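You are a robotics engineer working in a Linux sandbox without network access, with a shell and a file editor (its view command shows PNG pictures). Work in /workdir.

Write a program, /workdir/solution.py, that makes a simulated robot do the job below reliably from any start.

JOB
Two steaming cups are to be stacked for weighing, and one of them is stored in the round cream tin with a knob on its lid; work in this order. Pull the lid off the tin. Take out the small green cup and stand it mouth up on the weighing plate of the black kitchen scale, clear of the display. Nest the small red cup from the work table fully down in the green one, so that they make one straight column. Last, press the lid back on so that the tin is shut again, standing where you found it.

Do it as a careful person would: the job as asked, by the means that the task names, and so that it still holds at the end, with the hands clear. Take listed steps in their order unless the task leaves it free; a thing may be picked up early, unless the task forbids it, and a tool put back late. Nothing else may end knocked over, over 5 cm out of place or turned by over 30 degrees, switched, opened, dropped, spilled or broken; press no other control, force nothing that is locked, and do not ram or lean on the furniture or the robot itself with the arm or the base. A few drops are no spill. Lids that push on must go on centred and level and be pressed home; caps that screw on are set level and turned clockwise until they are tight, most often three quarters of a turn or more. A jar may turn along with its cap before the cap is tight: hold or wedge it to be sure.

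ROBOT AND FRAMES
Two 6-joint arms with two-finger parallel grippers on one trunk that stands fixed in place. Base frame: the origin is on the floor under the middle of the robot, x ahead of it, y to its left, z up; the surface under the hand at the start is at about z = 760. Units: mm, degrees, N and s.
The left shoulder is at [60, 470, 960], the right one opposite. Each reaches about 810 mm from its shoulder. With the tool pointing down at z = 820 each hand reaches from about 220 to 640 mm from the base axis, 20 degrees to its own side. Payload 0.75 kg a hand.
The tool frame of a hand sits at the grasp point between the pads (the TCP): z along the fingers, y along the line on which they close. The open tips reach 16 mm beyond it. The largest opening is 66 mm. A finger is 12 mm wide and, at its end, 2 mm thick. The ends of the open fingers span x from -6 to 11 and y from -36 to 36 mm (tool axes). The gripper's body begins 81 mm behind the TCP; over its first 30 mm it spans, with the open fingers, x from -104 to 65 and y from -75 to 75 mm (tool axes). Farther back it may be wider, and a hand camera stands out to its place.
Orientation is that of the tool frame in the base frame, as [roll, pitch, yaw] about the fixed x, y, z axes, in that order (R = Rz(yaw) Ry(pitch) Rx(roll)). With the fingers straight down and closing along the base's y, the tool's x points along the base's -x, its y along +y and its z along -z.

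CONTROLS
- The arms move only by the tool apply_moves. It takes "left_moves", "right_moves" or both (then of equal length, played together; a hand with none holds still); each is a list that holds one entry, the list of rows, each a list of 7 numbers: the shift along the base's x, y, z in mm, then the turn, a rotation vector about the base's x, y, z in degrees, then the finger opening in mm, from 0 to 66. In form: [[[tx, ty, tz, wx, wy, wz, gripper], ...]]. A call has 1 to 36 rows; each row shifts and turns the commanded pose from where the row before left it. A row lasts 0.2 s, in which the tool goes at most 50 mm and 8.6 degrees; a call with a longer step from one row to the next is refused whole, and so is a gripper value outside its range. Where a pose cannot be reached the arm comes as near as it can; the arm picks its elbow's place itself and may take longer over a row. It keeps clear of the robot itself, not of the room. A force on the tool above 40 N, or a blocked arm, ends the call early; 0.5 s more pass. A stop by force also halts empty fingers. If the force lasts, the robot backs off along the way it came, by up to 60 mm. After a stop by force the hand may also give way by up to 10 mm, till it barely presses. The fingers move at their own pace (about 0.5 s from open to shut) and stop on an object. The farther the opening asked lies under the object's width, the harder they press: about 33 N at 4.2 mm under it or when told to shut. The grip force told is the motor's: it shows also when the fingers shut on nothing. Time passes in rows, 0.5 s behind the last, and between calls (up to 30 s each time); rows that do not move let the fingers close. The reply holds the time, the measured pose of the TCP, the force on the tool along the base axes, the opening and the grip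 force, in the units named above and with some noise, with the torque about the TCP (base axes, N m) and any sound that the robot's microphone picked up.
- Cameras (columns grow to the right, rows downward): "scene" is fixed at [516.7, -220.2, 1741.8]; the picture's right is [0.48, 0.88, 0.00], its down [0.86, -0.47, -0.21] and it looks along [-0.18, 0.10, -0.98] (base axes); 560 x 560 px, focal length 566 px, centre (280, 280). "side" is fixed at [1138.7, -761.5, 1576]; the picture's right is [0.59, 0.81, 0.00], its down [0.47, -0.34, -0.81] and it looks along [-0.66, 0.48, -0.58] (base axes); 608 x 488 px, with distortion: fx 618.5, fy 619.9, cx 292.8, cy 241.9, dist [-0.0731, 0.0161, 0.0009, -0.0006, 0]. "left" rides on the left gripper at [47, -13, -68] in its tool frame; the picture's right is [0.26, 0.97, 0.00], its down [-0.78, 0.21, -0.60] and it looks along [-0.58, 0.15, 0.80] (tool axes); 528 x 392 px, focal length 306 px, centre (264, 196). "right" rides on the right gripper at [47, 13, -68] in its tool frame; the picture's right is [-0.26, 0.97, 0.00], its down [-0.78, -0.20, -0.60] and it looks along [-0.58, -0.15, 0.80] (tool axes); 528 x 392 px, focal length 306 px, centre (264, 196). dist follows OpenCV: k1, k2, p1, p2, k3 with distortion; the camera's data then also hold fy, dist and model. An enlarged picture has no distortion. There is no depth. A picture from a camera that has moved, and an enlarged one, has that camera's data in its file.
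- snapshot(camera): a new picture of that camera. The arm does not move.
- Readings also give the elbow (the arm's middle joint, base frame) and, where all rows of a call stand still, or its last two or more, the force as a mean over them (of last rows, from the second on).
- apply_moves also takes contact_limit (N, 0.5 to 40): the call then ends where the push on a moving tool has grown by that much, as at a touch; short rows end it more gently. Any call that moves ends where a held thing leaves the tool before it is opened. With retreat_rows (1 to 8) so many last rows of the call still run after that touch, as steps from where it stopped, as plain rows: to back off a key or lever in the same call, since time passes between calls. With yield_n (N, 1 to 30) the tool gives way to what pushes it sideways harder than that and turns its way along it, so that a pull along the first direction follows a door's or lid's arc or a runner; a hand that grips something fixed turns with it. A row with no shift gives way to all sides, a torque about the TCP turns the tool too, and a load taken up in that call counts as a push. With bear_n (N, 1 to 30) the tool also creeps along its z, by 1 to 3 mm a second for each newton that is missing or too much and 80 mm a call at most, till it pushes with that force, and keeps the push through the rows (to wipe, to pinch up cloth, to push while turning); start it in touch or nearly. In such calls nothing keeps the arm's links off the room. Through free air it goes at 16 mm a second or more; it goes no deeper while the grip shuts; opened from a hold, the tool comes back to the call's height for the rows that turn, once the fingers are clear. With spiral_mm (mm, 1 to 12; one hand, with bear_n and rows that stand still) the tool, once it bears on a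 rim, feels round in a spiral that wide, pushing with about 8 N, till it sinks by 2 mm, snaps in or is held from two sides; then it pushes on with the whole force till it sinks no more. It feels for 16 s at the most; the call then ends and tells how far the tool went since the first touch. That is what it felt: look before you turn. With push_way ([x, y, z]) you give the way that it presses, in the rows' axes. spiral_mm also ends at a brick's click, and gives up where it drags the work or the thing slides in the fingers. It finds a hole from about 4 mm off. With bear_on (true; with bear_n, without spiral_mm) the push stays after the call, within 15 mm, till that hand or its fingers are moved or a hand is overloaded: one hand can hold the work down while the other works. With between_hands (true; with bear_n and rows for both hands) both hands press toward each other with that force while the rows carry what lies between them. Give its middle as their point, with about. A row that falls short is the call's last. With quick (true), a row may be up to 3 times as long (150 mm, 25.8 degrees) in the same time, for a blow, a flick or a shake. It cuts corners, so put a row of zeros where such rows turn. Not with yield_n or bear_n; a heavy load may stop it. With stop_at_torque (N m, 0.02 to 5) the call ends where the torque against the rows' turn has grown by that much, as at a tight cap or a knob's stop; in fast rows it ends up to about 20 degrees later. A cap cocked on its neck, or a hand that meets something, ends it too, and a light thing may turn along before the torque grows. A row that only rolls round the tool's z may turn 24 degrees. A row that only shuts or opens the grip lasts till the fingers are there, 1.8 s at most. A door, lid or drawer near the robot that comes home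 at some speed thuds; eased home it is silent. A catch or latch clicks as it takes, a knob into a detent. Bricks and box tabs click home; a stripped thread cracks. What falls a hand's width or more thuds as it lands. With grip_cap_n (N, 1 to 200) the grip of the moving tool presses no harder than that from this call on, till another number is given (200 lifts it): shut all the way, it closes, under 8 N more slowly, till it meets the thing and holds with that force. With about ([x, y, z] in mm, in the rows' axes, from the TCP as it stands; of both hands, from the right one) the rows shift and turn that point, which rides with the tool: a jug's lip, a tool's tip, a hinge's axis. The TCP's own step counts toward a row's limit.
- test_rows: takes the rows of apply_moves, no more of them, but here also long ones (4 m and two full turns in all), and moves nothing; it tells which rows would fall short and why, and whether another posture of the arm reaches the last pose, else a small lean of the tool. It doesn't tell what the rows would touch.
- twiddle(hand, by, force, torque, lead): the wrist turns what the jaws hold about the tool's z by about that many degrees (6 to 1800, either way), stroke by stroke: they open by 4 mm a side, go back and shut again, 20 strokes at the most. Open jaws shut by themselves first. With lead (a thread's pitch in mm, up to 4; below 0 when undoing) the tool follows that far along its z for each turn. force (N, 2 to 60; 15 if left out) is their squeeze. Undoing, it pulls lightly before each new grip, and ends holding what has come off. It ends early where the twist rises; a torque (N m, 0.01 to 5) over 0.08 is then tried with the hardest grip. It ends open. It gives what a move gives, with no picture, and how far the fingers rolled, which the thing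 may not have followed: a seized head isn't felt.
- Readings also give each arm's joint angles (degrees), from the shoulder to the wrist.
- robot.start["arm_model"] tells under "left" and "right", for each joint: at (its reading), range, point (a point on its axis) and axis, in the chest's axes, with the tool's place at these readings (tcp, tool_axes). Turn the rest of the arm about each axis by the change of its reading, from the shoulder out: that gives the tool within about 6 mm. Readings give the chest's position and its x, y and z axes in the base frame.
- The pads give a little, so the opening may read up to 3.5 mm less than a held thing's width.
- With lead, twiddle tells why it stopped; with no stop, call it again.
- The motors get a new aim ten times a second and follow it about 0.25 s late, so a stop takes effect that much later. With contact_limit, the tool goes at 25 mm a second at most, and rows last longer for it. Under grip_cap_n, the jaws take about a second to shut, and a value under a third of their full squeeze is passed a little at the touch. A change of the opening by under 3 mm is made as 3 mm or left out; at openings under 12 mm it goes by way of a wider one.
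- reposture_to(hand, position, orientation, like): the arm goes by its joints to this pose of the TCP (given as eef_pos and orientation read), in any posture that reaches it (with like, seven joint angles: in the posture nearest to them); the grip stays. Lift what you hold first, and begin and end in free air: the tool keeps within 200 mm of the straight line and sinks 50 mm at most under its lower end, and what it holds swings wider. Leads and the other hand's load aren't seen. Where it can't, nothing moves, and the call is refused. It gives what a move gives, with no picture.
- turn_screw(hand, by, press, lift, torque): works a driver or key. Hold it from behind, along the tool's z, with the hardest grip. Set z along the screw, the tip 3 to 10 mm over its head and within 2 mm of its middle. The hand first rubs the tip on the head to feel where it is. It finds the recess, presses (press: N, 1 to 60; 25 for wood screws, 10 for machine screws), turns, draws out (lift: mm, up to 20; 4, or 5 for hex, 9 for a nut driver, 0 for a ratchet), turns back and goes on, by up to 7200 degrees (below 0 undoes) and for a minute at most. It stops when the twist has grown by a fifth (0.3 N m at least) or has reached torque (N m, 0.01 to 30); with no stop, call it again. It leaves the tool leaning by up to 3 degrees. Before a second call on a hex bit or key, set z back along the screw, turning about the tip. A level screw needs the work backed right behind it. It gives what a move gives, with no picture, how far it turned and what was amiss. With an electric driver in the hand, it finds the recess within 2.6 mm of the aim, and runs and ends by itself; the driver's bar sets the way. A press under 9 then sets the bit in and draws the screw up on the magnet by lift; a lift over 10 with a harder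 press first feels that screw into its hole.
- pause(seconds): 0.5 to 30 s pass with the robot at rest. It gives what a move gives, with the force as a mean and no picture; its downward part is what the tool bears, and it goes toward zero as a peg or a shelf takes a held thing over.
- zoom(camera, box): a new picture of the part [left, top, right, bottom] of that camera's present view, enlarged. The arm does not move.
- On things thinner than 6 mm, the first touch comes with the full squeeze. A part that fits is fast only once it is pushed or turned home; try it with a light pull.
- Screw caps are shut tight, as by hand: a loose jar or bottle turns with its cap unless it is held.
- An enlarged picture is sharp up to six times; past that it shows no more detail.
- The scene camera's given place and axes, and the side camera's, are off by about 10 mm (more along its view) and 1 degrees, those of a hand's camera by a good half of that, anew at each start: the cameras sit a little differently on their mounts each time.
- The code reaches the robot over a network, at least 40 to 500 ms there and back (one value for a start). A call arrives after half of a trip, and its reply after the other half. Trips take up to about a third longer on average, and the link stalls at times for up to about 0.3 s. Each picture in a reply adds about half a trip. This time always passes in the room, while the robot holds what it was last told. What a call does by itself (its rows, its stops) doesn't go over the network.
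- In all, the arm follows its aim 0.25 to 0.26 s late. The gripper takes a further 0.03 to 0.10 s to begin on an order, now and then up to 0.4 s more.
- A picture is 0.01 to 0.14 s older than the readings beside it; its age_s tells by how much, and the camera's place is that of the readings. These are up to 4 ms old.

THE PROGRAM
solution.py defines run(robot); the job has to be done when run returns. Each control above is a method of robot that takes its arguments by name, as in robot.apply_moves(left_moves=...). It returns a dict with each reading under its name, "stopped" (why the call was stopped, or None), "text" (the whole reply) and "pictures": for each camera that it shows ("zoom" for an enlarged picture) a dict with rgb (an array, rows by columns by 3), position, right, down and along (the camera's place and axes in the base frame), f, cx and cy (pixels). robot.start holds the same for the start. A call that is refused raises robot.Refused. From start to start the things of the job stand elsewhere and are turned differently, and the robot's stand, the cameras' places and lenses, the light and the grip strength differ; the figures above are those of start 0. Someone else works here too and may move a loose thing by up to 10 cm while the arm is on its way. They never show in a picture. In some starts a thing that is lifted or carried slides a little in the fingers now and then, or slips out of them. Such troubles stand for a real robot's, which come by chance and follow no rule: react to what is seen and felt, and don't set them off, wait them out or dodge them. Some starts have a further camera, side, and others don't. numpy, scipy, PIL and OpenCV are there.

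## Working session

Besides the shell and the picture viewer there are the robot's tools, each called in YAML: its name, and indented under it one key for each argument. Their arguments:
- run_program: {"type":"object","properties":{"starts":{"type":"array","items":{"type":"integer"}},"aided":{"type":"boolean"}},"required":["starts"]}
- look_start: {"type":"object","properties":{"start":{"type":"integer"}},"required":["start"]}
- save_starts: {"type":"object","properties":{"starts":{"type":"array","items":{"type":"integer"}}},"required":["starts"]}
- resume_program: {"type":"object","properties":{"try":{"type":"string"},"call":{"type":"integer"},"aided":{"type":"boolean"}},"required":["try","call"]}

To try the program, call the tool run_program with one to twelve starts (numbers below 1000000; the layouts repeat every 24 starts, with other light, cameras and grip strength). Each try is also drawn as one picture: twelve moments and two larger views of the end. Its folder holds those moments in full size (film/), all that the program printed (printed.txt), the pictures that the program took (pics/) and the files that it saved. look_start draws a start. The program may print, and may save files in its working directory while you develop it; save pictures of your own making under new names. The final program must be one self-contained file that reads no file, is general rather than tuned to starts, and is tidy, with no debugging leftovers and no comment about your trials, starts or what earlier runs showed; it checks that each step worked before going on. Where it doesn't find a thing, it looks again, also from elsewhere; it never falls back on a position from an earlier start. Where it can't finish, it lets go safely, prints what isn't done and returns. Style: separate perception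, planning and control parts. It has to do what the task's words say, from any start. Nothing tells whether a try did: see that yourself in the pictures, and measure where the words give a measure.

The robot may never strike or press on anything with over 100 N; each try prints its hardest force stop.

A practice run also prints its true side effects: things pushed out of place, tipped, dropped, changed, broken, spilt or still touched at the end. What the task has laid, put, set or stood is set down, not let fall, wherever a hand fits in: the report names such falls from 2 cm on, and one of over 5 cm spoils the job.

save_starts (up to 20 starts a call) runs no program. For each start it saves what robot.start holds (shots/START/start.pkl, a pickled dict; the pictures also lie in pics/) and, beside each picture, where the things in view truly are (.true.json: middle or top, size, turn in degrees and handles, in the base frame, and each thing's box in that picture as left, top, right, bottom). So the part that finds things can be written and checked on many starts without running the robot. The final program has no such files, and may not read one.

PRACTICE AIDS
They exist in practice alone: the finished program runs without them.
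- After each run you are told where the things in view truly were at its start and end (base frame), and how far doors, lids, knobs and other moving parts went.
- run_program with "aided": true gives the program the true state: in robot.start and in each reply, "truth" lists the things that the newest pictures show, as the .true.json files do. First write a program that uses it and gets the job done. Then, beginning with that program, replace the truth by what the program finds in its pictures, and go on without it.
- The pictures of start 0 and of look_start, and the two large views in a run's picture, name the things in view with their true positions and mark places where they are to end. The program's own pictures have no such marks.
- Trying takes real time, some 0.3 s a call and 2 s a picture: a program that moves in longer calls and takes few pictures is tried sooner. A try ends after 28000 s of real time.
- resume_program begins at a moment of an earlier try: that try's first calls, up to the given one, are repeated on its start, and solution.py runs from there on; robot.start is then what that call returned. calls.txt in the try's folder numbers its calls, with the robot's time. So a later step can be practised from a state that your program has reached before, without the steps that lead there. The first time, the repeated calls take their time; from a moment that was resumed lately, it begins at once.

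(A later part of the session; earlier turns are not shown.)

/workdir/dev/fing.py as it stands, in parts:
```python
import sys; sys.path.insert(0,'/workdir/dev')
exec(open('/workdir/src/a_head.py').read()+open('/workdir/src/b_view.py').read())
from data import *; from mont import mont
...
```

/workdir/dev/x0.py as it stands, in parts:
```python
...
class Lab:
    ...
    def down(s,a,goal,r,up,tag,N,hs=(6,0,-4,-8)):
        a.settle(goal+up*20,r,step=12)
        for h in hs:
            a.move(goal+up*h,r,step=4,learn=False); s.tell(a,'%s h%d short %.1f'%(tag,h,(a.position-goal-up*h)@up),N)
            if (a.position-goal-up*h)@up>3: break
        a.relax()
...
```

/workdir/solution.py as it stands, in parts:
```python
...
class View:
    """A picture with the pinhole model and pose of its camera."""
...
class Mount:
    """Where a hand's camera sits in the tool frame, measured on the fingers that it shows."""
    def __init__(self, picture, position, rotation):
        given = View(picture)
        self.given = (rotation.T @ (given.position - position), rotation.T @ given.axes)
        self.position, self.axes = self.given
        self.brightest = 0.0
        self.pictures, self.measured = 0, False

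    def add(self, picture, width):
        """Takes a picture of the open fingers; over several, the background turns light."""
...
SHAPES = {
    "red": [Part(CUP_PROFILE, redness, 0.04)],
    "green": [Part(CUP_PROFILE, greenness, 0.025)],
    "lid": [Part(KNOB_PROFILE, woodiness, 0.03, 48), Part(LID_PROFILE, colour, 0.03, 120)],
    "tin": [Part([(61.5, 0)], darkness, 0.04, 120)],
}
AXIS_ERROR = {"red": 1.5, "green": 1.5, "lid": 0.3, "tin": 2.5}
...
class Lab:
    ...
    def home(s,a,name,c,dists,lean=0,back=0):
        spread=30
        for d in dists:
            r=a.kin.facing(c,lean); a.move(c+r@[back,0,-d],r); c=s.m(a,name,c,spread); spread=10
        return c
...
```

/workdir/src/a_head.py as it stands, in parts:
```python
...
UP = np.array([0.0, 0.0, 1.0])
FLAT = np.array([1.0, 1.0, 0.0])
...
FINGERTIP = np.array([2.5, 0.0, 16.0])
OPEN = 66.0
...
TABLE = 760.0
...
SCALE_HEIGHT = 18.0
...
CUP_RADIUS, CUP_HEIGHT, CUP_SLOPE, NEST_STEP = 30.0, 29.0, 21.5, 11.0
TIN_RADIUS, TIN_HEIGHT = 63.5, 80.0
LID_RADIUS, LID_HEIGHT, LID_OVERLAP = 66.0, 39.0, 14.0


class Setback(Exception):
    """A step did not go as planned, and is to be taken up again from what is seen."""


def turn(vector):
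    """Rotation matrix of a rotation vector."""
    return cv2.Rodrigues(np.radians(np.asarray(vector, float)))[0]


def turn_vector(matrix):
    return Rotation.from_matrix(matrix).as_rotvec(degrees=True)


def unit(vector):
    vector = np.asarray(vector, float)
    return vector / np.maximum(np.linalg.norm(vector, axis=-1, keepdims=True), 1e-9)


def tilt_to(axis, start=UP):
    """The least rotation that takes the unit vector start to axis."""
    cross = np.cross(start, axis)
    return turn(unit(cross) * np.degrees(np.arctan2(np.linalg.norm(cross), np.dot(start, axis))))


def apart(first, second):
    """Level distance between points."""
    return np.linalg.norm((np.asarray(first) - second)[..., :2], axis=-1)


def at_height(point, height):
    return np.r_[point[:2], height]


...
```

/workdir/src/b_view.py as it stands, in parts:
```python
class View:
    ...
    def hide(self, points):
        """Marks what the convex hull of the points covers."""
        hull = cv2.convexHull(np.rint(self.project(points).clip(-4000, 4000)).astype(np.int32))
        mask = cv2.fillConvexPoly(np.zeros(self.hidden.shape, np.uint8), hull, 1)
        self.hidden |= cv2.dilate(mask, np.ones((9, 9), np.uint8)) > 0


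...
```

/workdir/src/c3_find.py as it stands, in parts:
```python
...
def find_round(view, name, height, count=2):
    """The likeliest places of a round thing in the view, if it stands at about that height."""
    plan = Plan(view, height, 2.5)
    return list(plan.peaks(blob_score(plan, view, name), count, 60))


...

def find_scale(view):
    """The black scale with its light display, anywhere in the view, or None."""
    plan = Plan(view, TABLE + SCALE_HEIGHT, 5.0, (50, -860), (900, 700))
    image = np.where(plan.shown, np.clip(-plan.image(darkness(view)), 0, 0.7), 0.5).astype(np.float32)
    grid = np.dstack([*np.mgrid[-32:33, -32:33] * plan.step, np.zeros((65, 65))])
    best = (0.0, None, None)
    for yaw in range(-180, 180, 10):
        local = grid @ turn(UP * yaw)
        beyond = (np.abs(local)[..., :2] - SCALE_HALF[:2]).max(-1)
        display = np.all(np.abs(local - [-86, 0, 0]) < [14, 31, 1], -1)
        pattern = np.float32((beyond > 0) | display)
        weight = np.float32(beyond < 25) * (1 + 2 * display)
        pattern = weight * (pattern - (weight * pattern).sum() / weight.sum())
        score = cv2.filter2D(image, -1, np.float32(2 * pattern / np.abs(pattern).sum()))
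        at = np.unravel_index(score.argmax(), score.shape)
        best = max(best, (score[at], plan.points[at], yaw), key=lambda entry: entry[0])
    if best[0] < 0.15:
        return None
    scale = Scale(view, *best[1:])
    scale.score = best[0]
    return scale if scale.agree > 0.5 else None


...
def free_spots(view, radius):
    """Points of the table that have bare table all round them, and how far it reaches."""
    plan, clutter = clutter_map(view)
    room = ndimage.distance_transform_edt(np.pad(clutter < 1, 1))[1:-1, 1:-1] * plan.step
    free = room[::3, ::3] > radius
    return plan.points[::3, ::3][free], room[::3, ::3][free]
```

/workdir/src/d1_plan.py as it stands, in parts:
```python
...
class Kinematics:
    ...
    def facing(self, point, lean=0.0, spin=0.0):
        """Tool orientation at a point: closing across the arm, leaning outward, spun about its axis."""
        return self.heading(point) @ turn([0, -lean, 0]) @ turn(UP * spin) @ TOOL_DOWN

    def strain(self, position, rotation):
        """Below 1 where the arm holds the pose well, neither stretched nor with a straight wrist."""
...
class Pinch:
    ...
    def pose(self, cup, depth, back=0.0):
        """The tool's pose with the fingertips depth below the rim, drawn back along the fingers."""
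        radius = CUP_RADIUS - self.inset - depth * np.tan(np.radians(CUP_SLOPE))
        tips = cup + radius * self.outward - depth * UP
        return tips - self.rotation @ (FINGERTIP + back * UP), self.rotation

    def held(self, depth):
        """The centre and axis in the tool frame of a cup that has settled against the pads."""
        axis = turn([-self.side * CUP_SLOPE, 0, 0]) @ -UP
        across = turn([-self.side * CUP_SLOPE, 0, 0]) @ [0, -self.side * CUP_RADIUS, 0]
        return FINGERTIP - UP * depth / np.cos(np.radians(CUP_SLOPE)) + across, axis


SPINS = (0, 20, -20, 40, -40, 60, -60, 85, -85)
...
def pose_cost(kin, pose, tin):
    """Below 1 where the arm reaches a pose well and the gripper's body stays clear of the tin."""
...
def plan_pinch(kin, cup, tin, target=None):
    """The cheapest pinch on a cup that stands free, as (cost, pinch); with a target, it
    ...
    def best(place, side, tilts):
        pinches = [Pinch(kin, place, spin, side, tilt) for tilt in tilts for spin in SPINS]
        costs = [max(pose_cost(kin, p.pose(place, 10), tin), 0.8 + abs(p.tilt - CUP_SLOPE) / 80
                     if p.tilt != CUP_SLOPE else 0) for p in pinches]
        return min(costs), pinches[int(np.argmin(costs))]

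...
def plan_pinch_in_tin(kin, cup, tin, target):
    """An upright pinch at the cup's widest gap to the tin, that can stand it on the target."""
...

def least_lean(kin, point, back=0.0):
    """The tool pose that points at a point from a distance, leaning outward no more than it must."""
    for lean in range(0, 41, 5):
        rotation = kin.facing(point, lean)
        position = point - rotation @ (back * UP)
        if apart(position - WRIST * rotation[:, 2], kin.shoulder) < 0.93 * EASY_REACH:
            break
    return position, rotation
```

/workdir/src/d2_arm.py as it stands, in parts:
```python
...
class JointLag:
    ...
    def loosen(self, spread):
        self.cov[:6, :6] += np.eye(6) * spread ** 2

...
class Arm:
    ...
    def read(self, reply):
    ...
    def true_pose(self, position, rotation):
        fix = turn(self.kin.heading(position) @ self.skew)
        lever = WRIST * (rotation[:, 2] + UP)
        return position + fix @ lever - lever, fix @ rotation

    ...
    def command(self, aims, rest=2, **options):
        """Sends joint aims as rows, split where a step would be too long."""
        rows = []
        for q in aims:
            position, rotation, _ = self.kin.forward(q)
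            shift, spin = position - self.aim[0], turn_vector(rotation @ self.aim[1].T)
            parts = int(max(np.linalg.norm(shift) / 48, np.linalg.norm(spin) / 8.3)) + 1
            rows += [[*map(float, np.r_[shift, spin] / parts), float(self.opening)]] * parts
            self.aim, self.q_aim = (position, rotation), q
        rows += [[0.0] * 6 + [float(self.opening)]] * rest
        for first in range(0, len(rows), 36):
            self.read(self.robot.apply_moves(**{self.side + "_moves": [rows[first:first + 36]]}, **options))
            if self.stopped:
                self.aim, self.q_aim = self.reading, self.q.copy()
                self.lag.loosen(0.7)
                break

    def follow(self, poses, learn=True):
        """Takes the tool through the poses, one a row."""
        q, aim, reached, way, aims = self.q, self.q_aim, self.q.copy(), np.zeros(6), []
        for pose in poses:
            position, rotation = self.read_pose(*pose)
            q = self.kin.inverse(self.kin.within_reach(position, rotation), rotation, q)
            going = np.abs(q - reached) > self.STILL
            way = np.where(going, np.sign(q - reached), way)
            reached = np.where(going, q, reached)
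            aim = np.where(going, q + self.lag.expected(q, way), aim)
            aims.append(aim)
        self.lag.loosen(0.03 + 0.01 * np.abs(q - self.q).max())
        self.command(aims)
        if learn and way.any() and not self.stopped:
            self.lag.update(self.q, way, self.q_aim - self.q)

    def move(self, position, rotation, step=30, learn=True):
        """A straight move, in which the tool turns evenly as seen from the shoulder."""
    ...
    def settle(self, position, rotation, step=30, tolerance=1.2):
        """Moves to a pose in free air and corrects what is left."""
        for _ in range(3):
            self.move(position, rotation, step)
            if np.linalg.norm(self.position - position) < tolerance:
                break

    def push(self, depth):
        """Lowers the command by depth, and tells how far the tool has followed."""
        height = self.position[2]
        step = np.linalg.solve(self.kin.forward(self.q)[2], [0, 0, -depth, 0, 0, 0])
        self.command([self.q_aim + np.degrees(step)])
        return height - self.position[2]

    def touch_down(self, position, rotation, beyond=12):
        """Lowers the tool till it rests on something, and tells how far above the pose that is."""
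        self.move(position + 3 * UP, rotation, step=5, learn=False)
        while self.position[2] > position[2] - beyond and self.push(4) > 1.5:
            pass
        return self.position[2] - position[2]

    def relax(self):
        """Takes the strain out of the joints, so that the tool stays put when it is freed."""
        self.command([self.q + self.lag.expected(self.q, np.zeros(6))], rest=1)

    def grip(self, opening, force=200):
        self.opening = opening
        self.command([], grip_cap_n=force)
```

```bash
cd /workdir && python - <<'EOF'
s=open('src/d2_arm.py').read()
s=s.replace('''                self.lag.loosen(0.7)
                break
''','''                self.lag.loosen(0.7)
                raise Setback(self.stopped)
''')
s=s.replace("if learn and way.any() and not self.stopped:","if learn and way.any():")
s=s.replace('''    def touch_down(self, position, rotation, beyond=12):
        """Lowers the tool till it rests on something, and tells how far above the pose that is."""
        self.move(position + 3 * UP, rotation, step=5, learn=False)
        while self.position[2] > position[2] - beyond and self.push(4) > 1.5:
''','''    def touch_down(self, position, rotation, doubt):
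        """Lowers the tool till it rests on something, and tells how far above the pose that is."""
        self.move(position + doubt * UP, rotation, step=6, learn=False)
        while self.position[2] > position[2] - doubt - 6 and self.push(4) > 1.5:
''')
open('src/d2_arm.py','w').write(s)
EOF
cat > src/e_hand.py <<'EOF'


class Load:
    """A held thing: its centre and axis in the tool frame, and where it may be put back."""

    def __init__(self, name, offset, axis, refuge):
        self.name, self.offset, self.axis, self.refuge = name, offset, axis, refuge


class Hand(Arm):
    """An arm with its camera and the thing that it holds."""

    SAFE_HEIGHT = TABLE + 175

    def __init__(self, robot, side):
        super().__init__(robot, side)
        self.picture = robot.start["pictures"][side]
        self.mount = Mount(self.picture, self.position, self.rotation)
        self.mount.add(self.picture, self.width)
        self.skew_spread, self.skew_seen_at = 4.0, self.position
        self.load = None

    def travel(self, position, rotation):
        """Moves the empty hand over everything on the table."""
        if apart(position, self.position) > 70:
            if self.position[2] < self.SAFE_HEIGHT - 5:
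                self.move(at_height(self.position, self.SAFE_HEIGHT), self.rotation)
            if position[2] < self.SAFE_HEIGHT:
                self.move(at_height(position, self.SAFE_HEIGHT), rotation, step=45)
        self.move(position, rotation, step=45)

    def stand_aside(self):
        place = np.array([300, np.sign(self.kin.shoulder[1]) * 480, 1080])
        if np.linalg.norm(place - self.position) > 30:
            self.travel(place, self.kin.facing(place))

    def look(self):
        self.picture = self.robot.snapshot(camera=self.side)["pictures"][self.side]
        if self.width > OPEN - 1 and self.mount.pictures < (3 if self.mount.measured else 10):
            self.mount.add(self.picture, self.width)

    def view(self, past_load=True):
        view = self.mount.view(self.picture, self.position, self.rotation, self.width)
        if self.load and past_load:
            centre, axis = self.load_pose()
            view.hide(centre + SHAPES[self.load.name][-1].points @ tilt_to(axis).T)
        return view

    def measure(self, name, guess, spread, height_spread=8):
        """The pose of a round thing near the guess in the last picture, or None.
        A thing that stands upright also tells the skew."""
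        known = min(self.skew_spread + 0.008 * np.linalg.norm(self.position - self.skew_seen_at), 4.0)
        fit = fit_shape(self.view(), name, guess, spread, height_spread, known + 1.5)
        if fit.seen < 0.25 or fit.agree < 0.5 or fit.tilt > 20:
            return None
        if fit.tilt < 2.5 * np.hypot(known, AXIS_ERROR[name]):
            gain = known ** 2 / (known ** 2 + AXIS_ERROR[name] ** 2)
            offset, axis = self.rotation.T @ (fit.centre - self.position), self.rotation.T @ fit.axis
            self.skew = self.skew + gain * self.kin.heading(self.position).T @ turn_vector(tilt_to(UP, fit.axis))
            self.skew_spread, self.skew_seen_at = known * np.sqrt(1 - gain), self.position
            self.position, self.rotation = self.true_pose(*self.reading)
            fit.centre, fit.axis = self.position + self.rotation @ offset, self.rotation @ axis
        return fit

    def find(self, name, guess):
        """Looks for a thing anywhere in the camera's view, first at the guess."""
        self.look()
        for height in sorted(HEIGHTS[name], key=lambda height: abs(height - guess[2])):
            places = find_round(self.view(), name, height)
            for place in sorted(places, key=lambda place: apart(place, guess)):
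                fit = self.measure(name, place, 15, 20)
                if fit:
                    return fit.centre
        fit = self.measure(name, guess, 35, 15)
        return fit and fit.centre

    def home_in(self, name, centre, pose_at, tolerance=1.5):
        """Goes to the pose that a thing's place calls for, measuring that place anew as it goes."""
        for _ in range(5):
            self.move(*pose_at(centre), step=20)
            self.look()
            fit = self.measure(name, centre, 9)
            if fit is None:
                raise Setback(f"{NAMES[name]} is not where it was seen")
            centre = fit.centre
            if np.linalg.norm(self.position - pose_at(centre)[0]) < tolerance:
                break
        return centre

    def load_pose(self):
        return self.position + self.rotation @ self.load.offset, self.rotation @ self.load.axis

    def inspect_load(self):
        """Measures how the load sits in the fingers now."""
        load = self.load
        self.look()
        centre, axis = self.load_pose()
        for spread, tilt_spread in ((3, 3), (12, 12)):
            fit = fit_shape(self.view(False), load.name, centre, spread, spread, tilt_spread, axis)
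            if fit.agree > 0.45 and self.width > LEAST_WIDTH[load.name]:
                load.offset, load.axis = self.rotation.T @ (fit.centre - self.position), self.rotation.T @ fit.axis
                return
        self.load = None
        raise Setback(f"{NAMES[load.name]} is not in the fingers")

    def pose_for(self, centre, rotation, axis=UP):
        """The tool pose, near the rotation, that brings the load to a centre and an axis."""
        rotation = tilt_to(axis, rotation @ self.load.axis) @ rotation
        return centre - rotation @ self.load.offset, rotation

    def release(self):
        """Eases the fingers off the load, draws them back and opens them."""
        self.relax()
        self.load = None
        self.grip(min(self.width + 12, OPEN))
        self.move(self.position - 30 * self.rotation[:, 2], self.rotation, step=10)
        self.grip(OPEN)
EOF
cat > src/f_job.py <<'EOF'


class Job:
    """The four steps, each of which starts from what the cameras show and checks its result."""

    STEPS = {"open_tin": "pull the lid off the tin",
             "place_green": "stand the green cup on the weighing plate",
             "nest_red": "nest the red cup in the green one",
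             "shut_tin": "press the lid back on the tin"}
    LOOKOUTS = [(330, -420), (330, -170), (330, 80), (330, 330), (500, -420), (500, -170), (500, 80), (500, 330)]

    def __init__(self, robot):
        self.robot = robot
        self.hands = [Hand(robot, "right"), Hand(robot, "left")]
        self.cameras = [camera for camera in ("scene", "side") if camera in robot.start["pictures"]]
        self.places = {}
        self.scale = None
        self.done = set()

    # -- finding things

    def fixed_view(self, camera):
        for hand in self.hands:
            if hand.load is None:
                hand.stand_aside()
        return View(self.robot.snapshot(camera=camera)["pictures"][camera])

    def nearest_hand(self, place):
        return min(self.hands, key=lambda hand: apart(place, hand.kin.shoulder))

    def look_at(self, hand, place, distance=150.0):
        """Points a hand's camera at a place, with the other hand out of the way."""
        for other in self.hands:
            if other is not hand:
                other.stand_aside()
        if hand.load is None and hand.opening != OPEN:
            hand.grip(OPEN)
        short = place - 0.3 * distance * hand.kin.heading(place)[:, 0]
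        hand.travel(*least_lean(hand.kin, short, distance))

    def views(self):
        """Views of the table: from the fixed cameras, then from the hands at place after place."""
        for camera in self.cameras:
            yield self.fixed_view(camera)
        for x, y in self.LOOKOUTS:
            hand = self.nearest_hand([x, y, 0])
            self.look_at(hand, np.array([x, y, TABLE]), 300)
            hand.look()
            yield hand.view()

    def guesses(self, name):
        if name in self.places:
            yield self.places[name]
        for view in self.views():
            for height in HEIGHTS[name]:
                yield from (place for place in find_round(view, name, height, 1) if in_workspace(place))

    def locate(self, name, hand_for):
        """Finds a thing with the camera of the hand that hand_for names for its place."""
        for place in self.guesses(name):
            hand = None
            while place is not None and hand is not hand_for(place):
                last, hand = hand, hand_for(place)
                self.look_at(hand, place)
                place = hand.find(name, place)
                if last:
                    break
            if place is not None:
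                self.places[name] = place
                return hand, place
        raise Setback(f"{NAMES[name]} is not to be found")

    def locate_scale(self, hand):
        """The middle of the weighing plate, as a hand's camera sees it."""
        def guesses():
            if self.scale:
                yield self.scale
            yield from filter(None, map(find_scale, self.views()))

        for guess in guesses():
            self.look_at(hand, guess.centre, 290)
            hand.look()
            scale = find_scale(hand.view(), guess)
            if scale:
                self.scale = scale
                return scale.plate
        raise Setback("the scale is not to be found")

    def find_spot(self, hand, radius, near, cost):
        """The bare place on the table, about a point, with the least cost below 1."""
        for shift in ([0, 0, 0], [110, 0, 0], [0, -150, 0], [0, 150, 0]):
            self.look_at(hand, at_height(near, TABLE) + shift, 310)
            hand.look()
            spots, room = free_spots(hand.view(), radius + 10)
            keep = np.ones(len(spots), bool)
            for name, place in self.places.items():
                keep &= apart(spots, place) > radius + RADII[name] + 30
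            spots, room = spots[keep], room[keep]
            rank = apart(spots, near) - 2 * np.minimum(room, radius + 35)
            for spot in spots[np.argsort(rank)][::2][:150]:
                if cost(spot) < 1:
                    return spot
        raise Setback("there is no free place on the table")

    # -- handling things

    def holder(self, name):
        """The hand that holds the thing, if any; whatever else is held is put down."""
        for hand in self.hands:
            if hand.load and hand.load.name != name:
                self.put_back(hand)
        return next((hand for hand in self.hands if hand.load), None)

    def put_back(self, hand):
        load = hand.load
        if load.refuge is None:
            near = self.places["tin"] + [0, 0, 0]
            load.refuge = UP * CUP_HEIGHT + self.find_spot(
                hand, CUP_RADIUS + 15, near, lambda spot: self.stance(hand, spot + UP * CUP_HEIGHT)[0])
        self.set_down(hand, load.refuge)

    def take_lid(self, hand, lid, refuge):
        def above(height):
            rotation = hand.kin.facing(lid)
            return lambda knob: (knob - rotation @ [FINGERTIP[0], 0, height], rotation)

        lid = hand.home_in("lid", lid, above(40), 4)
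        hand.grip(45)
        lid = hand.home_in("lid", lid, above(6))
        hand.relax()
        hand.grip(0)
        hand.load = Load("lid", hand.rotation.T @ (lid - hand.position), hand.rotation.T @ UP, refuge)
        hand.move(hand.position + 30 * UP, hand.rotation, step=6)
        hand.inspect_load()
        return lid

    def take_cup(self, hand, name, cup, pinch, depth, refuge):
        hand.travel(*pinch.pose(cup, 0, 70))
        hand.grip(pinch.OPENING)
        cup = hand.home_in(name, cup, lambda place: pinch.pose(place, 0, 9))
        hand.move(*pinch.pose(cup, 1), step=5)
        hand.move(*pinch.pose(cup, depth), step=4)
        hand.relax()
        hand.grip(0, PINCH_FORCE)
        hand.load = Load(name, *pinch.held(depth), refuge)
        hand.move(hand.position + 30 * UP, hand.rotation, step=8)
        hand.inspect_load()

    def stance(self, hand, centre):
        """The cheapest way to hold the load upright at a place, as (cost, tool rotation)."""
        poses = [hand.pose_for(centre, hand.kin.facing(centre, spin=spin)) for spin in SPINS]
        costs = [pose_cost(hand.kin, pose, self.places["tin"]) for pose in poses]
        return min(costs), poses[int(np.argmin(costs))][1]

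    def carry(self, hand, centre, rotation):
        """Brings the load to a place in the air, over what stands on the way."""
        start, _ = hand.load_pose()
        name = hand.load.name
        way = np.linspace(start, centre, 30)
        top = TABLE + SCALE_HEIGHT
        for other, place in self.places.items():
            if other != name and apart(way, place).min() < RADII[name] + RADII[other] + 20:
                top = max(top, place[2])
        lowest = (start + SHAPES[name][-1].points @ tilt_to(hand.load_pose()[1]).T)[:, 2].min()
        if lowest < top + 10:
            hand.move(hand.position + (top + 14 - lowest) * UP, hand.rotation, step=15)
        height = max(centre[2], top + 14 + SIZES[name])
        hand.move(*hand.pose_for(at_height(centre, height), rotation))
        hand.inspect_load()
        if height > centre[2]:
            hand.move(*hand.pose_for(centre, rotation), step=15)

    def set_down(self, hand, centre):
        name = hand.load.name
        rotation = self.stance(hand, centre)[1]
        self.carry(hand, centre + 25 * UP, rotation)
        gap = hand.touch_down(*hand.pose_for(centre, rotation), 12)
        if abs(gap) > 17:
            raise Setback(f"{NAMES[name]} finds no footing where it is to stand")
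        self.places[name] = hand.load_pose()[0]
        hand.release()

    # -- the steps

    def open_tin(self):
        hand = self.holder("lid")
        if hand is None:
            hand, lid = self.locate("lid", self.nearest_hand)
            if lid[2] < TABLE + TIN_HEIGHT - 10:
                return True
            self.places["tin"] = lid - UP * (LID_HEIGHT - LID_OVERLAP)
            spot = self.lid_spot(hand)
            hand, lid = self.locate("lid", lambda _: hand)
            lid = self.take_lid(hand, lid, spot)
            self.places["tin"] = lid - UP * (LID_HEIGHT - LID_OVERLAP)
            self.places["green"] = at_height(lid, TABLE + CUP_HEIGHT)
        self.put_back(hand)
        return False

    def lid_spot(self, hand):
        tin = self.places["tin"]
        near = tin + [0, np.sign(hand.kin.shoulder[1]) * 150, 0]

        def cost(spot):
            return hand.kin.strain(spot + UP * (TIN_HEIGHT + 70), hand.kin.facing(spot)) + 0.3
        return self.find_spot(hand, LID_RADIUS, near, cost) + UP * LID_HEIGHT

    def place_green(self):
        hand = self.holder("green")
        if hand is None:
            hand = self.take_green()
        stand = self.scale.plate + UP * CUP_HEIGHT
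        toward = unit((hand.kin.shoulder - stand) * FLAT)
        within = [stand + short * toward for short in range(0, 46, 5)
                  if self.stance(hand, stand + short * toward)[0] < 0.95]
        if not within:
            self.put_back(hand)
            return False
        self.set_down(hand, within[0])
        self.locate("green", lambda _: hand)
        return self.stands_on_plate("green", CUP_HEIGHT, 20)

    def take_green(self):
        tin = self.places["tin"]
        if self.scale is None:
            self.scale = next(filter(None, map(find_scale, self.views())), None)
        stand = self.scale.plate + UP * CUP_HEIGHT

        def hand_for(cup):
            return self.nearest_hand(cup) if apart(cup, tin) < TIN_RADIUS else self.hand_to_move(cup, stand)

        stand = self.locate_scale(hand_for(self.places["green"])) + UP * CUP_HEIGHT
        hand, cup = self.locate("green", hand_for)
        mouth = hand.measure("tin", at_height(cup, cup[2] + 47), 35)
        if mouth:
            self.look_at(hand, mouth.centre, 70)
            cup, tin = hand.find("green", cup), hand.find("tin", mouth.centre)
            if cup is None or tin is None:
                raise Setback("the tin is not where it was seen")
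            self.places["tin"] = tin
            self.take_cup(hand, "green", cup, plan_pinch_in_tin(hand.kin, cup, tin, stand), 13, None)
        else:
            self.take_cup(hand, "green", cup, plan_pinch(hand.kin, cup, tin, stand)[1], 12, cup)
        return hand

    def hand_to_move(self, cup, target):
        """The hand that best takes a cup to a target; failing that, the one that best takes it up."""
        tin = self.places["tin"]
        whole = [plan_pinch(hand.kin, cup, tin, target)[0] for hand in self.hands]
        costs = whole if min(whole) < 1.03 else [plan_pinch(hand.kin, cup, tin)[0] for hand in self.hands]
        return self.hands[int(np.argmin(costs))]

    def stands_on_plate(self, name, height, tolerance):
        """Whether a cup stands at the middle of the plate, in a view that shows both."""
        for view in self.views():
            scale = find_scale(view)
            cups = find_round(view, name, TABLE + SCALE_HEIGHT + height) if scale else []
            if cups:
                return min(apart(cup, scale.plate) for cup in cups) < tolerance
        return False

    def nest_red(self):
        hand = self.holder("red")
        seat = self.places["green"] + UP * NEST_STEP
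        if hand is None:
            hand, cup = self.locate("red", lambda place: self.hand_to_move(place, seat))
            self.take_cup(hand, "red", cup, plan_pinch(hand.kin, cup, self.places["tin"], seat)[1], 7.5, cup)
        rotation = self.stance(hand, seat)[1]
        aside = 45 * unit((hand.pose_for(seat, rotation)[0] - seat) * FLAT)
        self.carry(hand, seat + 35 * UP - aside, rotation)
        green = hand.find("green", self.places["green"])
        if green is None:
            self.done.discard("place_green")
            raise Setback("the green cup is not where it was stood")
        green = hand.home_in("green", green, lambda place: hand.pose_for(place + 44 * UP - 0.5 * aside, rotation), 4)
        self.places["green"] = green
        hand.move(*hand.pose_for(green + 38 * UP, rotation), step=12)
        hand.settle(*hand.pose_for(green + 24 * UP, rotation), step=8)
        gap = hand.touch_down(*hand.pose_for(green + NEST_STEP * UP, rotation), 4)
        self.places["red"] = hand.load_pose()[0]
        hand.release()
        hand.look()
        fit = fit_shape(hand.view(), "red", self.places["red"], 10, 8, 6)
        print("NEST gap %.1f" % gap, fit.centre - green, "%.1f" % fit.tilt)
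        return True

    def shut_tin(self):
        hand = self.holder(None)
        hand, tin = self.locate("tin", self.nearest_hand)
        self.look_at(hand, tin, 70)
        tin = hand.find("tin", tin)
        if tin is None:
            raise Setback("the tin is not where it was seen")
        self.places["tin"] = tin
        hand, lid = self.locate("lid", lambda _: hand)
        lid = self.take_lid(hand, lid, lid)
        self.seat_lid(hand, tin)
        hand.look()
        knob = tin + UP * (LID_HEIGHT - LID_OVERLAP)
        fit = fit_shape(hand.view(), "lid", knob, 12, 8, 4)
        print("SHUT", fit.centre - knob, "%.1f" % fit.tilt)
        self.places["lid"] = fit.centre
        return fit.agree > 0.5 and abs(fit.centre[2] - knob[2]) < 2.5 and fit.tilt < 2.5

    def seat_lid(self, hand, tin):
        """Hooks the tilted lid over the tin's near wall, draws it up to that wall, which
        centres the two on each other, then levels it and presses it home."""
        heading, rotation = hand.kin.heading(tin), hand.kin.facing(tin)

        def lid_at(tilt, shift, height):
            leaning = heading @ turn([0, -tilt, 0])
            hook = tin + heading @ [shift - TIN_RADIUS, 0, height]
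            return hand.pose_for(hook + leaning @ [TIN_RADIUS, 0, LID_HEIGHT], rotation, leaning[:, 2])

        self.carry(hand, tin + heading @ [-15, 0, LID_HEIGHT + 25], rotation)
        hand.settle(*lid_at(12, -9, 8), step=12)
        hand.move(*lid_at(12, -9, -6), step=5)
        hand.move(*lid_at(12, 4, -6), step=4, learn=False)
        hand.follow([lid_at(tilt, 4, -6) for tilt in (10, 8, 6, 4, 2, 0)], learn=False)
        position, rotation = lid_at(0, 3, -LID_OVERLAP)
        hand.touch_down(position, rotation, 3)
        hand.push(12)
        if abs(hand.position[2] - position[2] + 2) > 7:
            hand.move(hand.position + 25 * UP, hand.rotation, step=6)
            raise Setback("the lid does not go down on the tin")
        hand.release()

    def recover(self):
        for hand in self.hands:
            try:
                if hand.load:
                    hand.move(hand.position + 15 * UP, hand.rotation, step=8)
                    hand.inspect_load()
            except Setback:
                pass
            if hand.load is None and hand.opening != OPEN:
                hand.release()

    def work(self):
        for _ in range(16):
            pending = [step for step in self.STEPS if step not in self.done]
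            if not pending:
                break
            try:
                if getattr(self, pending[0])():
                    self.done.add(pending[0])
            except Setback as setback:
                print("Trying again:", setback)
                self.recover()
        self.holder(None)
        for hand in self.hands:
            hand.stand_aside()
        return [text for step, text in self.STEPS.items() if step not in self.done]


def run(robot):
    undone = Job(robot).work()
    print("Not done: " + "; ".join(undone) if undone else "The job is done.")
EOF
python - <<'EOF'
s=open('/workdir/src/a_head.py').read()
s=s.replace('''LID_RADIUS, LID_HEIGHT, LID_OVERLAP = 66.0, 39.0, 14.0
''','''LID_RADIUS, LID_HEIGHT, LID_OVERLAP = 66.0, 39.0, 14.0
PINCH_FORCE = 20.0

NAMES = {"red": "the red cup", "green": "the green cup", "lid": "the lid", "tin": "the tin"}
RADII = {"red": CUP_RADIUS, "green": CUP_RADIUS, "lid": LID_RADIUS, "tin": TIN_RADIUS}
SIZES = {"red": CUP_HEIGHT, "green": CUP_HEIGHT, "lid": LID_HEIGHT}
HEIGHTS = {"red": [TABLE + 40], "green": [TABLE + 40], "tin": [TABLE + TIN_HEIGHT],
           "lid": [TABLE + TIN_HEIGHT - LID_OVERLAP + LID_HEIGHT, TABLE + LID_HEIGHT]}
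LEAST_WIDTH = {"red": 0.7, "green": 0.7, "lid": 10.0}
''')
open('/workdir/src/a_head.py','w').write(s)
s=open('/workdir/src/c3_find.py').read()
s=s.replace('''def find_scale(view):
    """The black scale with its light display, anywhere in the view, or None."""''','''def find_scale(view, guess=None):
    """The black scale with its light display, anywhere in the view or about a guess, or None."""''')
s=s.replace("for yaw in range(-180, 180, 10):","near = apart(plan.points, guess.centre) < 160 if guess else 1\n    for yaw in guess.yaw + np.arange(-20, 21, 5) if guess else range(-180, 180, 10):")
s=s.replace("np.float32(2 * pattern / np.abs(pattern).sum()))","np.float32(2 * pattern / np.abs(pattern).sum())) * near")
s=s.replace("if best[0] < 0.15:","if best[0] < 0.1:")
open('/workdir/src/c3_find.py','w').write(s)
s=open('/workdir/src/d1_plan.py').read()
s=s.replace('''def least_lean(''','''def in_workspace(place):
    return 150 < place[0] < 700 and abs(place[1]) < 650


def least_lean(''')
open('/workdir/src/d1_plan.py','w').write(s)
EOF
cat > dev/dbg.py <<'EOF'

import pickle as _pk, traceback as _tb, time as _time
np.set_printoptions(precision=1, suppress=True, linewidth=200)
_LOG=[]; _T={'truth':None,'clock':0,'tag':'','n':0}
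def _tr(names=('steaming cup','lid','sample tin','kitchen scale')):
    if not _T['truth']: return ''
    return ' '.join('%s%s%s'%(t['name'][-3:],np.array(t['centre']).astype(int).tolist(),('/%d'%t['tilt'] if t.get('tilt') else '')) for t in _T['truth'] if t['name'] in names).replace(', ',',')
class _Robot:
    def __init__(s,r): s.r=r; s.start=r.start
    def apply_moves(s,**k):
        o=s.r.apply_moves(**k); _T['clock']=o['clock']; _T['n']+=1
        if o['stopped']: print('  !!',_T['n'],o['stopped'])
        if o.get('sound'): print('  sound',_T['n'],o['sound'])
        return o
    def snapshot(s,**k):
        o=s.r.snapshot(**k); _T['truth']=o.get('truth'); _T['n']+=1
        if k['camera'] in('scene','side'): _LOG.append(dict(n=_T['n'],tag=_T['tag'],cam=k['camera'],pic=o['pictures'][k['camera']],truth=_T['truth']))
        return o
    def __getattr__(s,n): return getattr(s.r,n)
def _wrap(cls,name,after=None,tag=False):
    f=getattr(cls,name)
    def g(self,*a,**k):
        if tag: old=_T['tag']; _T['tag']=name; print('%s#%d t=%.0f %s'%('' if name in Job.STEPS else ' ',_T['n'],_T['clock'],name),*[x for x in a if isinstance(x,str)],*[x.side for x in a if isinstance(x,Hand)])
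        try: r=f(self,*a,**k)
        finally:
            if tag: _T['tag']=old
        if after: after(self,r,*a,**k)
        return r
    setattr(cls,name,g)
def _look(h,r):
    _LOG.append(dict(n=_T['n'],tag=_T['tag'],cam=h.side,pic=h.picture,pos=h.position,rot=h.rotation,width=h.width,mount=(h.mount.position,h.mount.axes,h.mount.measured),load=h.load and (h.load.name,h.load.offset,h.load.axis),truth=_T['truth']))
_wrap(Hand,'look',_look)
_fs=fit_shape
def fit_shape(view,name,guess,*a,**k):
    f=_fs(view,name,guess,*a,**k)
    print('     fit #%d'%_T['n'],name,f.centre,'d',f.centre-guess,'ax',np.degrees(f.axis[:2]),'%.2f %.2f'%(f.seen,f.agree),'BAD' if f.agree<0.5 else '')
    return f
_fsc=find_scale
def find_scale(view,guess=None):
    s=_fsc(view,guess)
    print('     scale #%d'%_T['n'],s and (s.plate,'%.0f sc %.2f seen %.2f ag %.2f'%(s.yaw,s.score,s.seen,s.agree)))
    return s
_wrap(Hand,'inspect_load',lambda h,r: print('   load',h.load.offset,np.degrees(np.arcsin(h.load.axis[:2])),'w %.1f'%h.width,_tr()))
_wrap(Arm,'touch_down',lambda h,r,*a: print('   gap %.1f'%r,'F',h.force))
_wrap(Job,'locate',lambda j,r,*a: print('   at',r[1],r[0].side,'skew',r[0].skew,'' if r[0].mount.measured else 'UNMOUNTED',_tr()),True)
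_wrap(Job,'find_spot',lambda j,r,*a: print('   spot',r),True)
for _n in list(Job.STEPS)+['take_lid','take_cup','set_down','seat_lid','locate_scale','recover','stands_on_plate']:
    if hasattr(Job,_n): _wrap(Job,_n,None,True)
_run=run
def run(robot):
    try: _run(_Robot(robot))
    except Exception: _tb.print_exc()
    finally: _pk.dump(_LOG,open('log.pkl','wb'))
    print('\n'*0+'.'*1500)
EOF
cat src/*.py dev/dbg.py > solution.py; python -c "import solution"
```

```text
(no output)
```

run_program:
  starts: [3]
  aided: true

```text
start 3: the program ran to its end; ended at 203 s after 150 calls; force stops 0; side effects: none; picture: runs/020_start3/film.png
truly, at the start (base frame, mm): sample tin middle [338.0, -110.0, 800.0], turned -90.0 degrees; kitchen scale pan top [356.0, 90.0, 778.0], turned -90.0 degrees; steaming cup middle [314.0, 236.0, 775.0], turned 65.0 degrees; lid middle [338.0, -110.0, 848.0], turned -90.0 degrees; kitchen scale middle [338.0, 90.0, 769.0], turned -90.0 degrees; kitchen scale tare button middle [252.0, 35.0, 779.0], slid to -0.0 (shut 0.0, open 2.0)
truly, at the end (base frame, mm): sample tin middle [342.0, -110.0, 800.0], turned -90.0 degrees; steaming cup middle [358.0, 70.0, 793.0], turned -38.0 degrees; kitchen scale pan top [356.0, 90.0, 778.0], turned -90.0 degrees; steaming cup middle [358.0, 70.0, 804.0], turned 41.0 degrees; cup top [358.0, 70.0, 782.0], turned -38.0 degrees; mesh steaming mat middle [355.0, 606.0, 767.0], its own corners [[271.0, 757.0, 774.0], [219.0, 494.0, 774.0], [489.0, 512.0, 765.0], [493.0, 744.0, 773.0]], 100% lying open; bamboo tray middle [376.0, 599.0, 765.0], turned -57.0 degrees; lid middle [342.0, -110.0, 848.0], turned -90.0 degrees
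truly, parts that move: kitchen scale tare button slides from 0 (shut) to 2 (open) mm: -0 at the start, -0 to -0 on the way, -0 at the end; dial turns from 0 (shut) to 355 (open) degrees: 0 at the start, 0 to 0 on the way, 0 at the end
6 -335.   798.5] d [ 1.1  2.5 -0.5] ax [-0.3 -0.2] 0.86 0.92 
   at [ 382.7 -335.6  798.2] right skew [4.1 2.1 0. ]  tin[338,-110,800] cup[358,70,793] cup[358,70,804]/1 lid[379,-337,782]
 #122 t=164 take_lid right
     fit #124 lid [ 381.3 -331.4  797.9] d [-1.4  4.2 -0.3] ax [ 0.2 -0.7] 0.48 0.85 
     fit #127 lid [ 380.9 -331.1  797.4] d [-0.5  0.9 -0.6] ax [ 0.3 -0.3] 0.39 0.81 
     fit #131 lid [ 381.  -329.6  827.4] d [ 0.2 -0.2 -0. ] ax [ 0.3 -0.4] 0.32 0.88 
   load [1.9 0.1 6.2] [0.2 0.1] w 20.1 tin[338,-110,800] cup[358,70,793] cup[358,70,804]/1 lid[379,-334,811]/1 ale[338,90,769]
 #131 t=174 seat_lid right
     fit #134 lid [ 329.9 -113.6  896.9] d [ 0.1 -0.2 -0. ] ax [0.5 0.4] 0.31 0.84 
   load [ 1.9 -0.1  6.2] [ 0.3 -0. ] w 20.1 tin[338,-110,800] cup[358,70,793] cup[358,70,804]/1 lid[329,-122,882]/1 ale[338,90,769]
   gap -0.1 F [1.7 0.8 9.4]
     fit #148 lid [ 343.1 -100.8  862.4] d [ 3.7  0.3 -0.1] ax [-0.9  0.6] 0.44 0.81 
SHUT [ 3.7  0.3 -0.1] 1.0
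The job is done.
............................................................................................................................................................................................................................................................................................................................................................................................................................................................................................................................................................................................................................................................................................................................................................................................................................................................................................................................................................................................................................................................................................................................................................................................................................................................................................................................................................................................................................................................................................................................................................
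```

```bash
cd /workdir && cut -c1-170 runs/020_start3/printed.txt | head -120
```

```text
#0 t=0 open_tin
 #0 t=0 locate lid
     fit #5 lid [ 353.2 -108.5  864. ] d [ 3.2  1.5 -1. ] ax [-4.4  1.6] 1.00 0.78 
   at [ 342.3 -104.5  862.4] right skew [4.5 1.4 0. ]  tin[338,-110,800] cup[314,236,775] lid[338,-110,848] ale[338,90,769]
 #5 t=9 find_spot right
   spot [ 382. -332.  760.]
 #7 t=11 locate lid
     fit #9 lid [ 342.7 -101.8  863.3] d [ 2.7  3.2 -1.7] ax [-0.3 -0.5] 1.00 0.78 
   at [ 342.3 -102.6  863. ] right skew [4.4 1.8 0. ]  tin[338,-110,800] cup[314,236,775] lid[338,-110,848] ale[338,90,769]
 #9 t=14 take_lid right
     fit #11 lid [ 338.6 -100.2  862.3] d [-3.7  2.4 -0.7] ax [ 0.  -0.7] 0.47 0.79 
     fit #13 lid [ 338.6 -100.7  862.4] d [-0.  0. -0.] ax [0.1 0.1] 0.46 0.75 
     fit #16 lid [ 338.3 -100.6  862.5] d [-0.3  0.   0.1] ax [ 0.3 -0. ] 0.39 0.77 
     fit #18 lid [ 338.4 -100.5  862.2] d [ 0.1  0.  -0.4] ax [0.1 0. ] 0.38 0.87 
     fit #20 lid [ 338.4 -100.6  862.2] d [-0.  -0.1  0. ] ax [ 0. -0.] 0.38 0.74 
     fit #24 lid [ 339.2 -101.   890.3] d [-0.1  0.   0.1] ax [0.  0.1] 0.31 0.86 
   load [ 2.1 -0.   5.7] [-0.4 -0. ] w 20.1 tin[338,-110,800] cup[314,236,775] lid[339,-110,876] ale[338,90,769]
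 #24 t=28 set_down right
     fit #26 lid [ 383.  -333.2  893.6] d [ 0.   0.1 -0. ] ax [-0.2 -0. ] 0.31 0.78 
   load [2.  0.1 5.8] [-0.4  0. ] w 20.1 tin[338,-110,800] cup[314,236,775] lid[380,-337,878] ale[338,90,769]
   gap -2.3 F [ 0.6 -0.5 20.7]
#37 t=47 open_tin
 #37 t=47 locate lid
     fit #39 lid [ 383.2 -336.1  798.4] d [ 0.7  1.4 -0.6] ax [-0.2  0.1] 0.89 0.91 
   at [ 382.7 -335.8  798.2] right skew [4.  2.1 0. ]  tin[338,-110,800] cup[314,236,775] lid[379,-337,782]
#39 t=48 place_green
     scale #41 (array([361.2,  93.5, 778. ]), '-0 sc 0.33 seen 1.00 ag 0.54')
 #41 t=51 locate_scale right
     scale #43 None
     scale #45 (array([361.2,  93.6, 778. ]), '0 sc 0.33 seen 1.00 ag 0.59')
     scale #47 (array([355.5,  82.1, 778. ]), '-5 sc 0.21 seen 0.90 ag 0.54')
 #47 t=64 locate green
     fit #49 green [ 340.6 -103.1  790.7] d [ 3.1  1.9 -9.3] ax [0.7 0.9] 1.00 0.92 
   at [ 341.7 -101.6  791.4] right skew [4.  1.4 0. ]  tin[338,-110,800] cup[338,-110,779] cup[314,236,775] lid[379,-337,782] ale[338,90,769]
     fit #49 tin [ 341.3 -101.6  837.8] d [-0.4 -0.  -0.5] ax [-0.7 -0.2] 0.91 0.94 
     fit #51 green [ 340.  -100.6  790.7] d [ 2.5  1.9 -9.3] ax [0.2 0.7] 1.00 0.89 
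     fit #52 tin [ 339.5 -100.6  837.5] d [-0.5 -0.6 -2.5] ax [-0.7 -0.7] 0.65 0.91 
 #52 t=68 take_cup green right
     fit #56 green [337.2 -99.6 789.8] d [-3.   0.3 -1. ] ax [1.  0.4] 0.84 0.86 
     fit #62 green [347.2 -99.6 810.6] d [-1.6 -0.2 -0.2] ax [21.7  1.4] 0.61 0.56 
   load [  2.6 -26.3  13.2] [ -0.7 -22.5] w 4.4 tin[338,-110,800] cup[342,-110,801]/22 cup[314,236,775] ale[338,90,769] lid[379,-337,782]
 #62 t=82 set_down right
     fit #65 green [354.9  82.4 875.7] d [ 0.4 -0.   0.1] ax [2.4 2.2] 0.61 0.80 
   load [  3.  -26.5  13.2] [  0.3 -23.9] w 4.4 tin[338,-110,800] cup[358,70,863]/3 cup[314,236,775] ale[338,90,769] lid[379,-337,782]
   gap -0.9 F [-1.5 -3.7  7.8]
 #75 t=100 locate green
     fit #77 green [359.4  82.3 807.2] d [-3.1 -7.7  7.2] ax [ 1.5 -0.5] 1.00 0.82 
   at [362.2  81.4 808.1] right skew [2.7 0.6 0. ]  tin[338,-110,800] cup[358,71,793] cup[314,236,775] ale[338,90,769] lid[379,-337,782]
 #77 t=104 stands_on_plate green
     scale #79 (array([361.2,  93.5, 778. ]), '-0 sc 0.33 seen 1.00 ag 0.57')
#79 t=108 nest_red
 #79 t=108 locate red
     fit #82 red [315.7 236.  791.4] d [ 3.2 -1.5 -8.6] ax [ 0.6 -0.6] 1.00 0.93 
   at [317.2 234.7 792. ] left skew [ 0.  -0.7  0. ]  tin[338,-110,800] cup[358,71,793] cup[314,236,775] ale[338,90,769] lid[379,-337,782]
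 #82 t=112 take_cup red left
     fit #87 red [314.4 232.6 788.4] d [-2.8 -2.1 -3.6] ax [-0.9  1.3] 0.88 0.59 
     fit #89 red [314.1 232.7 789.1] d [-0.1 -0.1  0.2] ax [0.  0.3] 0.87 0.67 
     fit #95 red [312.4 232.5 817.9] d [-3.   0.7 -1. ] ax [-0.7  2.3] 0.66 0.76 
   load [ 5.2 26.1 19.2] [ 1.9 22.7] w 1.7 tin[338,-110,800] cup[358,71,793] cup[312,235,804]/1 ale[338,90,769] lid[379,-337,782]
     fit #98 red [401.3 106.3 847.9] d [-0.1  0.1  0. ] ax [1.1 0. ] 0.64 0.83 
   load [ 5.4 26.  19.2] [ 2.3 23.2] w 1.7 tin[338,-110,800] cup[358,71,793] cup[401,109,834]/2 ale[338,90,769] lid[379,-337,782]
     fit #99 green [358.1  68.5 807. ] d [0.6 1.  7. ] ax [-0.1 -0.8] 0.64 0.74 
     fit #101 green [357.1  68.1 807.1] d [-0.9 -0.1  0.3] ax [ 0.1 -0. ] 0.62 0.88 
   gap -1.3 F [ 2.9 -5.2  8.4]
     fit #113 red [357.   66.9 817.8] d [-0.5 -0.4  0.9] ax [-0.8  0.1] 1.00 0.67 
NEST gap -1.3 [-0.1 -1.2 10.7] 0.8
#113 t=149 shut_tin
 #113 t=149 locate tin
     fit #117 tin [310.1  -3.9 832.2] d [ 12.6 -11.4  -7.8] ax [-0.7 -1.8] 0.63 0.12 BAD
     fit #117 tin [370.9  53.1 828.5] d [  3.4   8.1 -11.5] ax [-0.2  1.5] 0.67 0.21 BAD
     fit #117 tin [ 346.7 -103.4  838.8] d [ 7.3 -2.6  1.4] ax [-2.6  0.6] 1.00 0.92 
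   at [ 343.4 -102.6  837.9] right skew [4.  1.2 0. ]  tin[338,-110,800] cup[358,70,793] cup[358,70,804]/1 lid[379,-337,782] ale[338,90,769]
     fit #119 tin [322.3   2.8 848.7] d [17.3 15.3  8.7] ax [ 0.2 -1.7] 0.43 0.21 BAD
     fit #119 tin [354.3  31.4 828.6] d [  6.8  -3.6 -11.4] ax [0.7 2.8] 0.53 0.24 BAD
     fit #119 tin [ 339.9 -100.8  837.8] d [-3.4  1.8 -0.2] ax [-1.  -0.6] 0.71 0.93 
 #119 t=160 locate lid
     fit #122 lid [ 383.6 -335.   798.5] d [ 1.1  2.5 -0.5] ax [-0.3 -0.2] 0.86 0.92 
   at [ 382.7 -335.6  798.2] right skew [4.1 2.1 0. ]  tin[338,-110,800] cup[358,70,793] cup[358,70,804]/1 lid[379,-337,782]
 #122 t=164 take_lid right
     fit #124 lid [ 381.3 -331.4  797.9] d [-1.4  4.2 -0.3] ax [ 0.2 -0.7] 0.48 0.85 
     fit #127 lid [ 380.9 -331.1  797.4] d [-0.5  0.9 -0.6] ax [ 0.3 -0.3] 0.39 0.81 
     fit #131 lid [ 381.  -329.6  827.4] d [ 0.2 -0.2 -0. ] ax [ 0.3 -0.4] 0.32 0.88 
   load [1.9 0.1 6.2] [0.2 0.1] w 20.1 tin[338,-110,800] cup[358,70,793] cup[358,70,804]/1 lid[379,-334,811]/1 ale[338,90,769]
 #131 t=174 seat_lid right
     fit #134 lid [ 329.9 -113.6  896.9] d [ 0.1 -0.2 -0. ] ax [0.5 0.4] 0.31 0.84 
   load [ 1.9 -0.1  6.2] [ 0.3 -0. ] w 20.1 tin[338,-110,800] cup[358,70,793] cup[358,70,804]/1 lid[329,-122,882]/1 ale[338,90,769]
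   gap -0.1 F [1.7 0.8 9.4]
     fit #148 lid [ 343.1 -100.8  862.4] d [ 3.7  0.3 -0.1] ax [-0.9  0.6] 0.44 0.81 
SHUT [ 3.7  0.3 -0.1] 1.0
The job is done.
..........................................................................................................................................................................
```

```bash
cd /workdir && python - <<'EOF'
s=open('dev/dbg.py').read()
s=s[:s.index('_run=run')]+'''_run=run
def run(robot):
    import sys,io
    real=sys.stdout; sys.stdout=buf=io.StringIO()
    try: _run(_Robot(robot))
    except Exception: print('CRASH',_tb.format_exc())
    finally:
        sys.stdout=real
        for e in _LOG: e['pic']=dict(e['pic'])
        _pk.dump(_LOG,open('log.pkl','wb')); open('dbg.txt','w').write(buf.getvalue())
    print(' | '.join(l[:90] for l in buf.getvalue().split('\\n') if l.startswith(('Trying','CRASH','Not done','The job','NEST','SHUT')))[:600])
'''
open('dev/dbg.py','w').write(s)
EOF
cat src/*.py dev/dbg.py > solution.py; df -h /workdir | tail -1
```

```text
/dev/vda        252G  2.3G   79G   3% /
```

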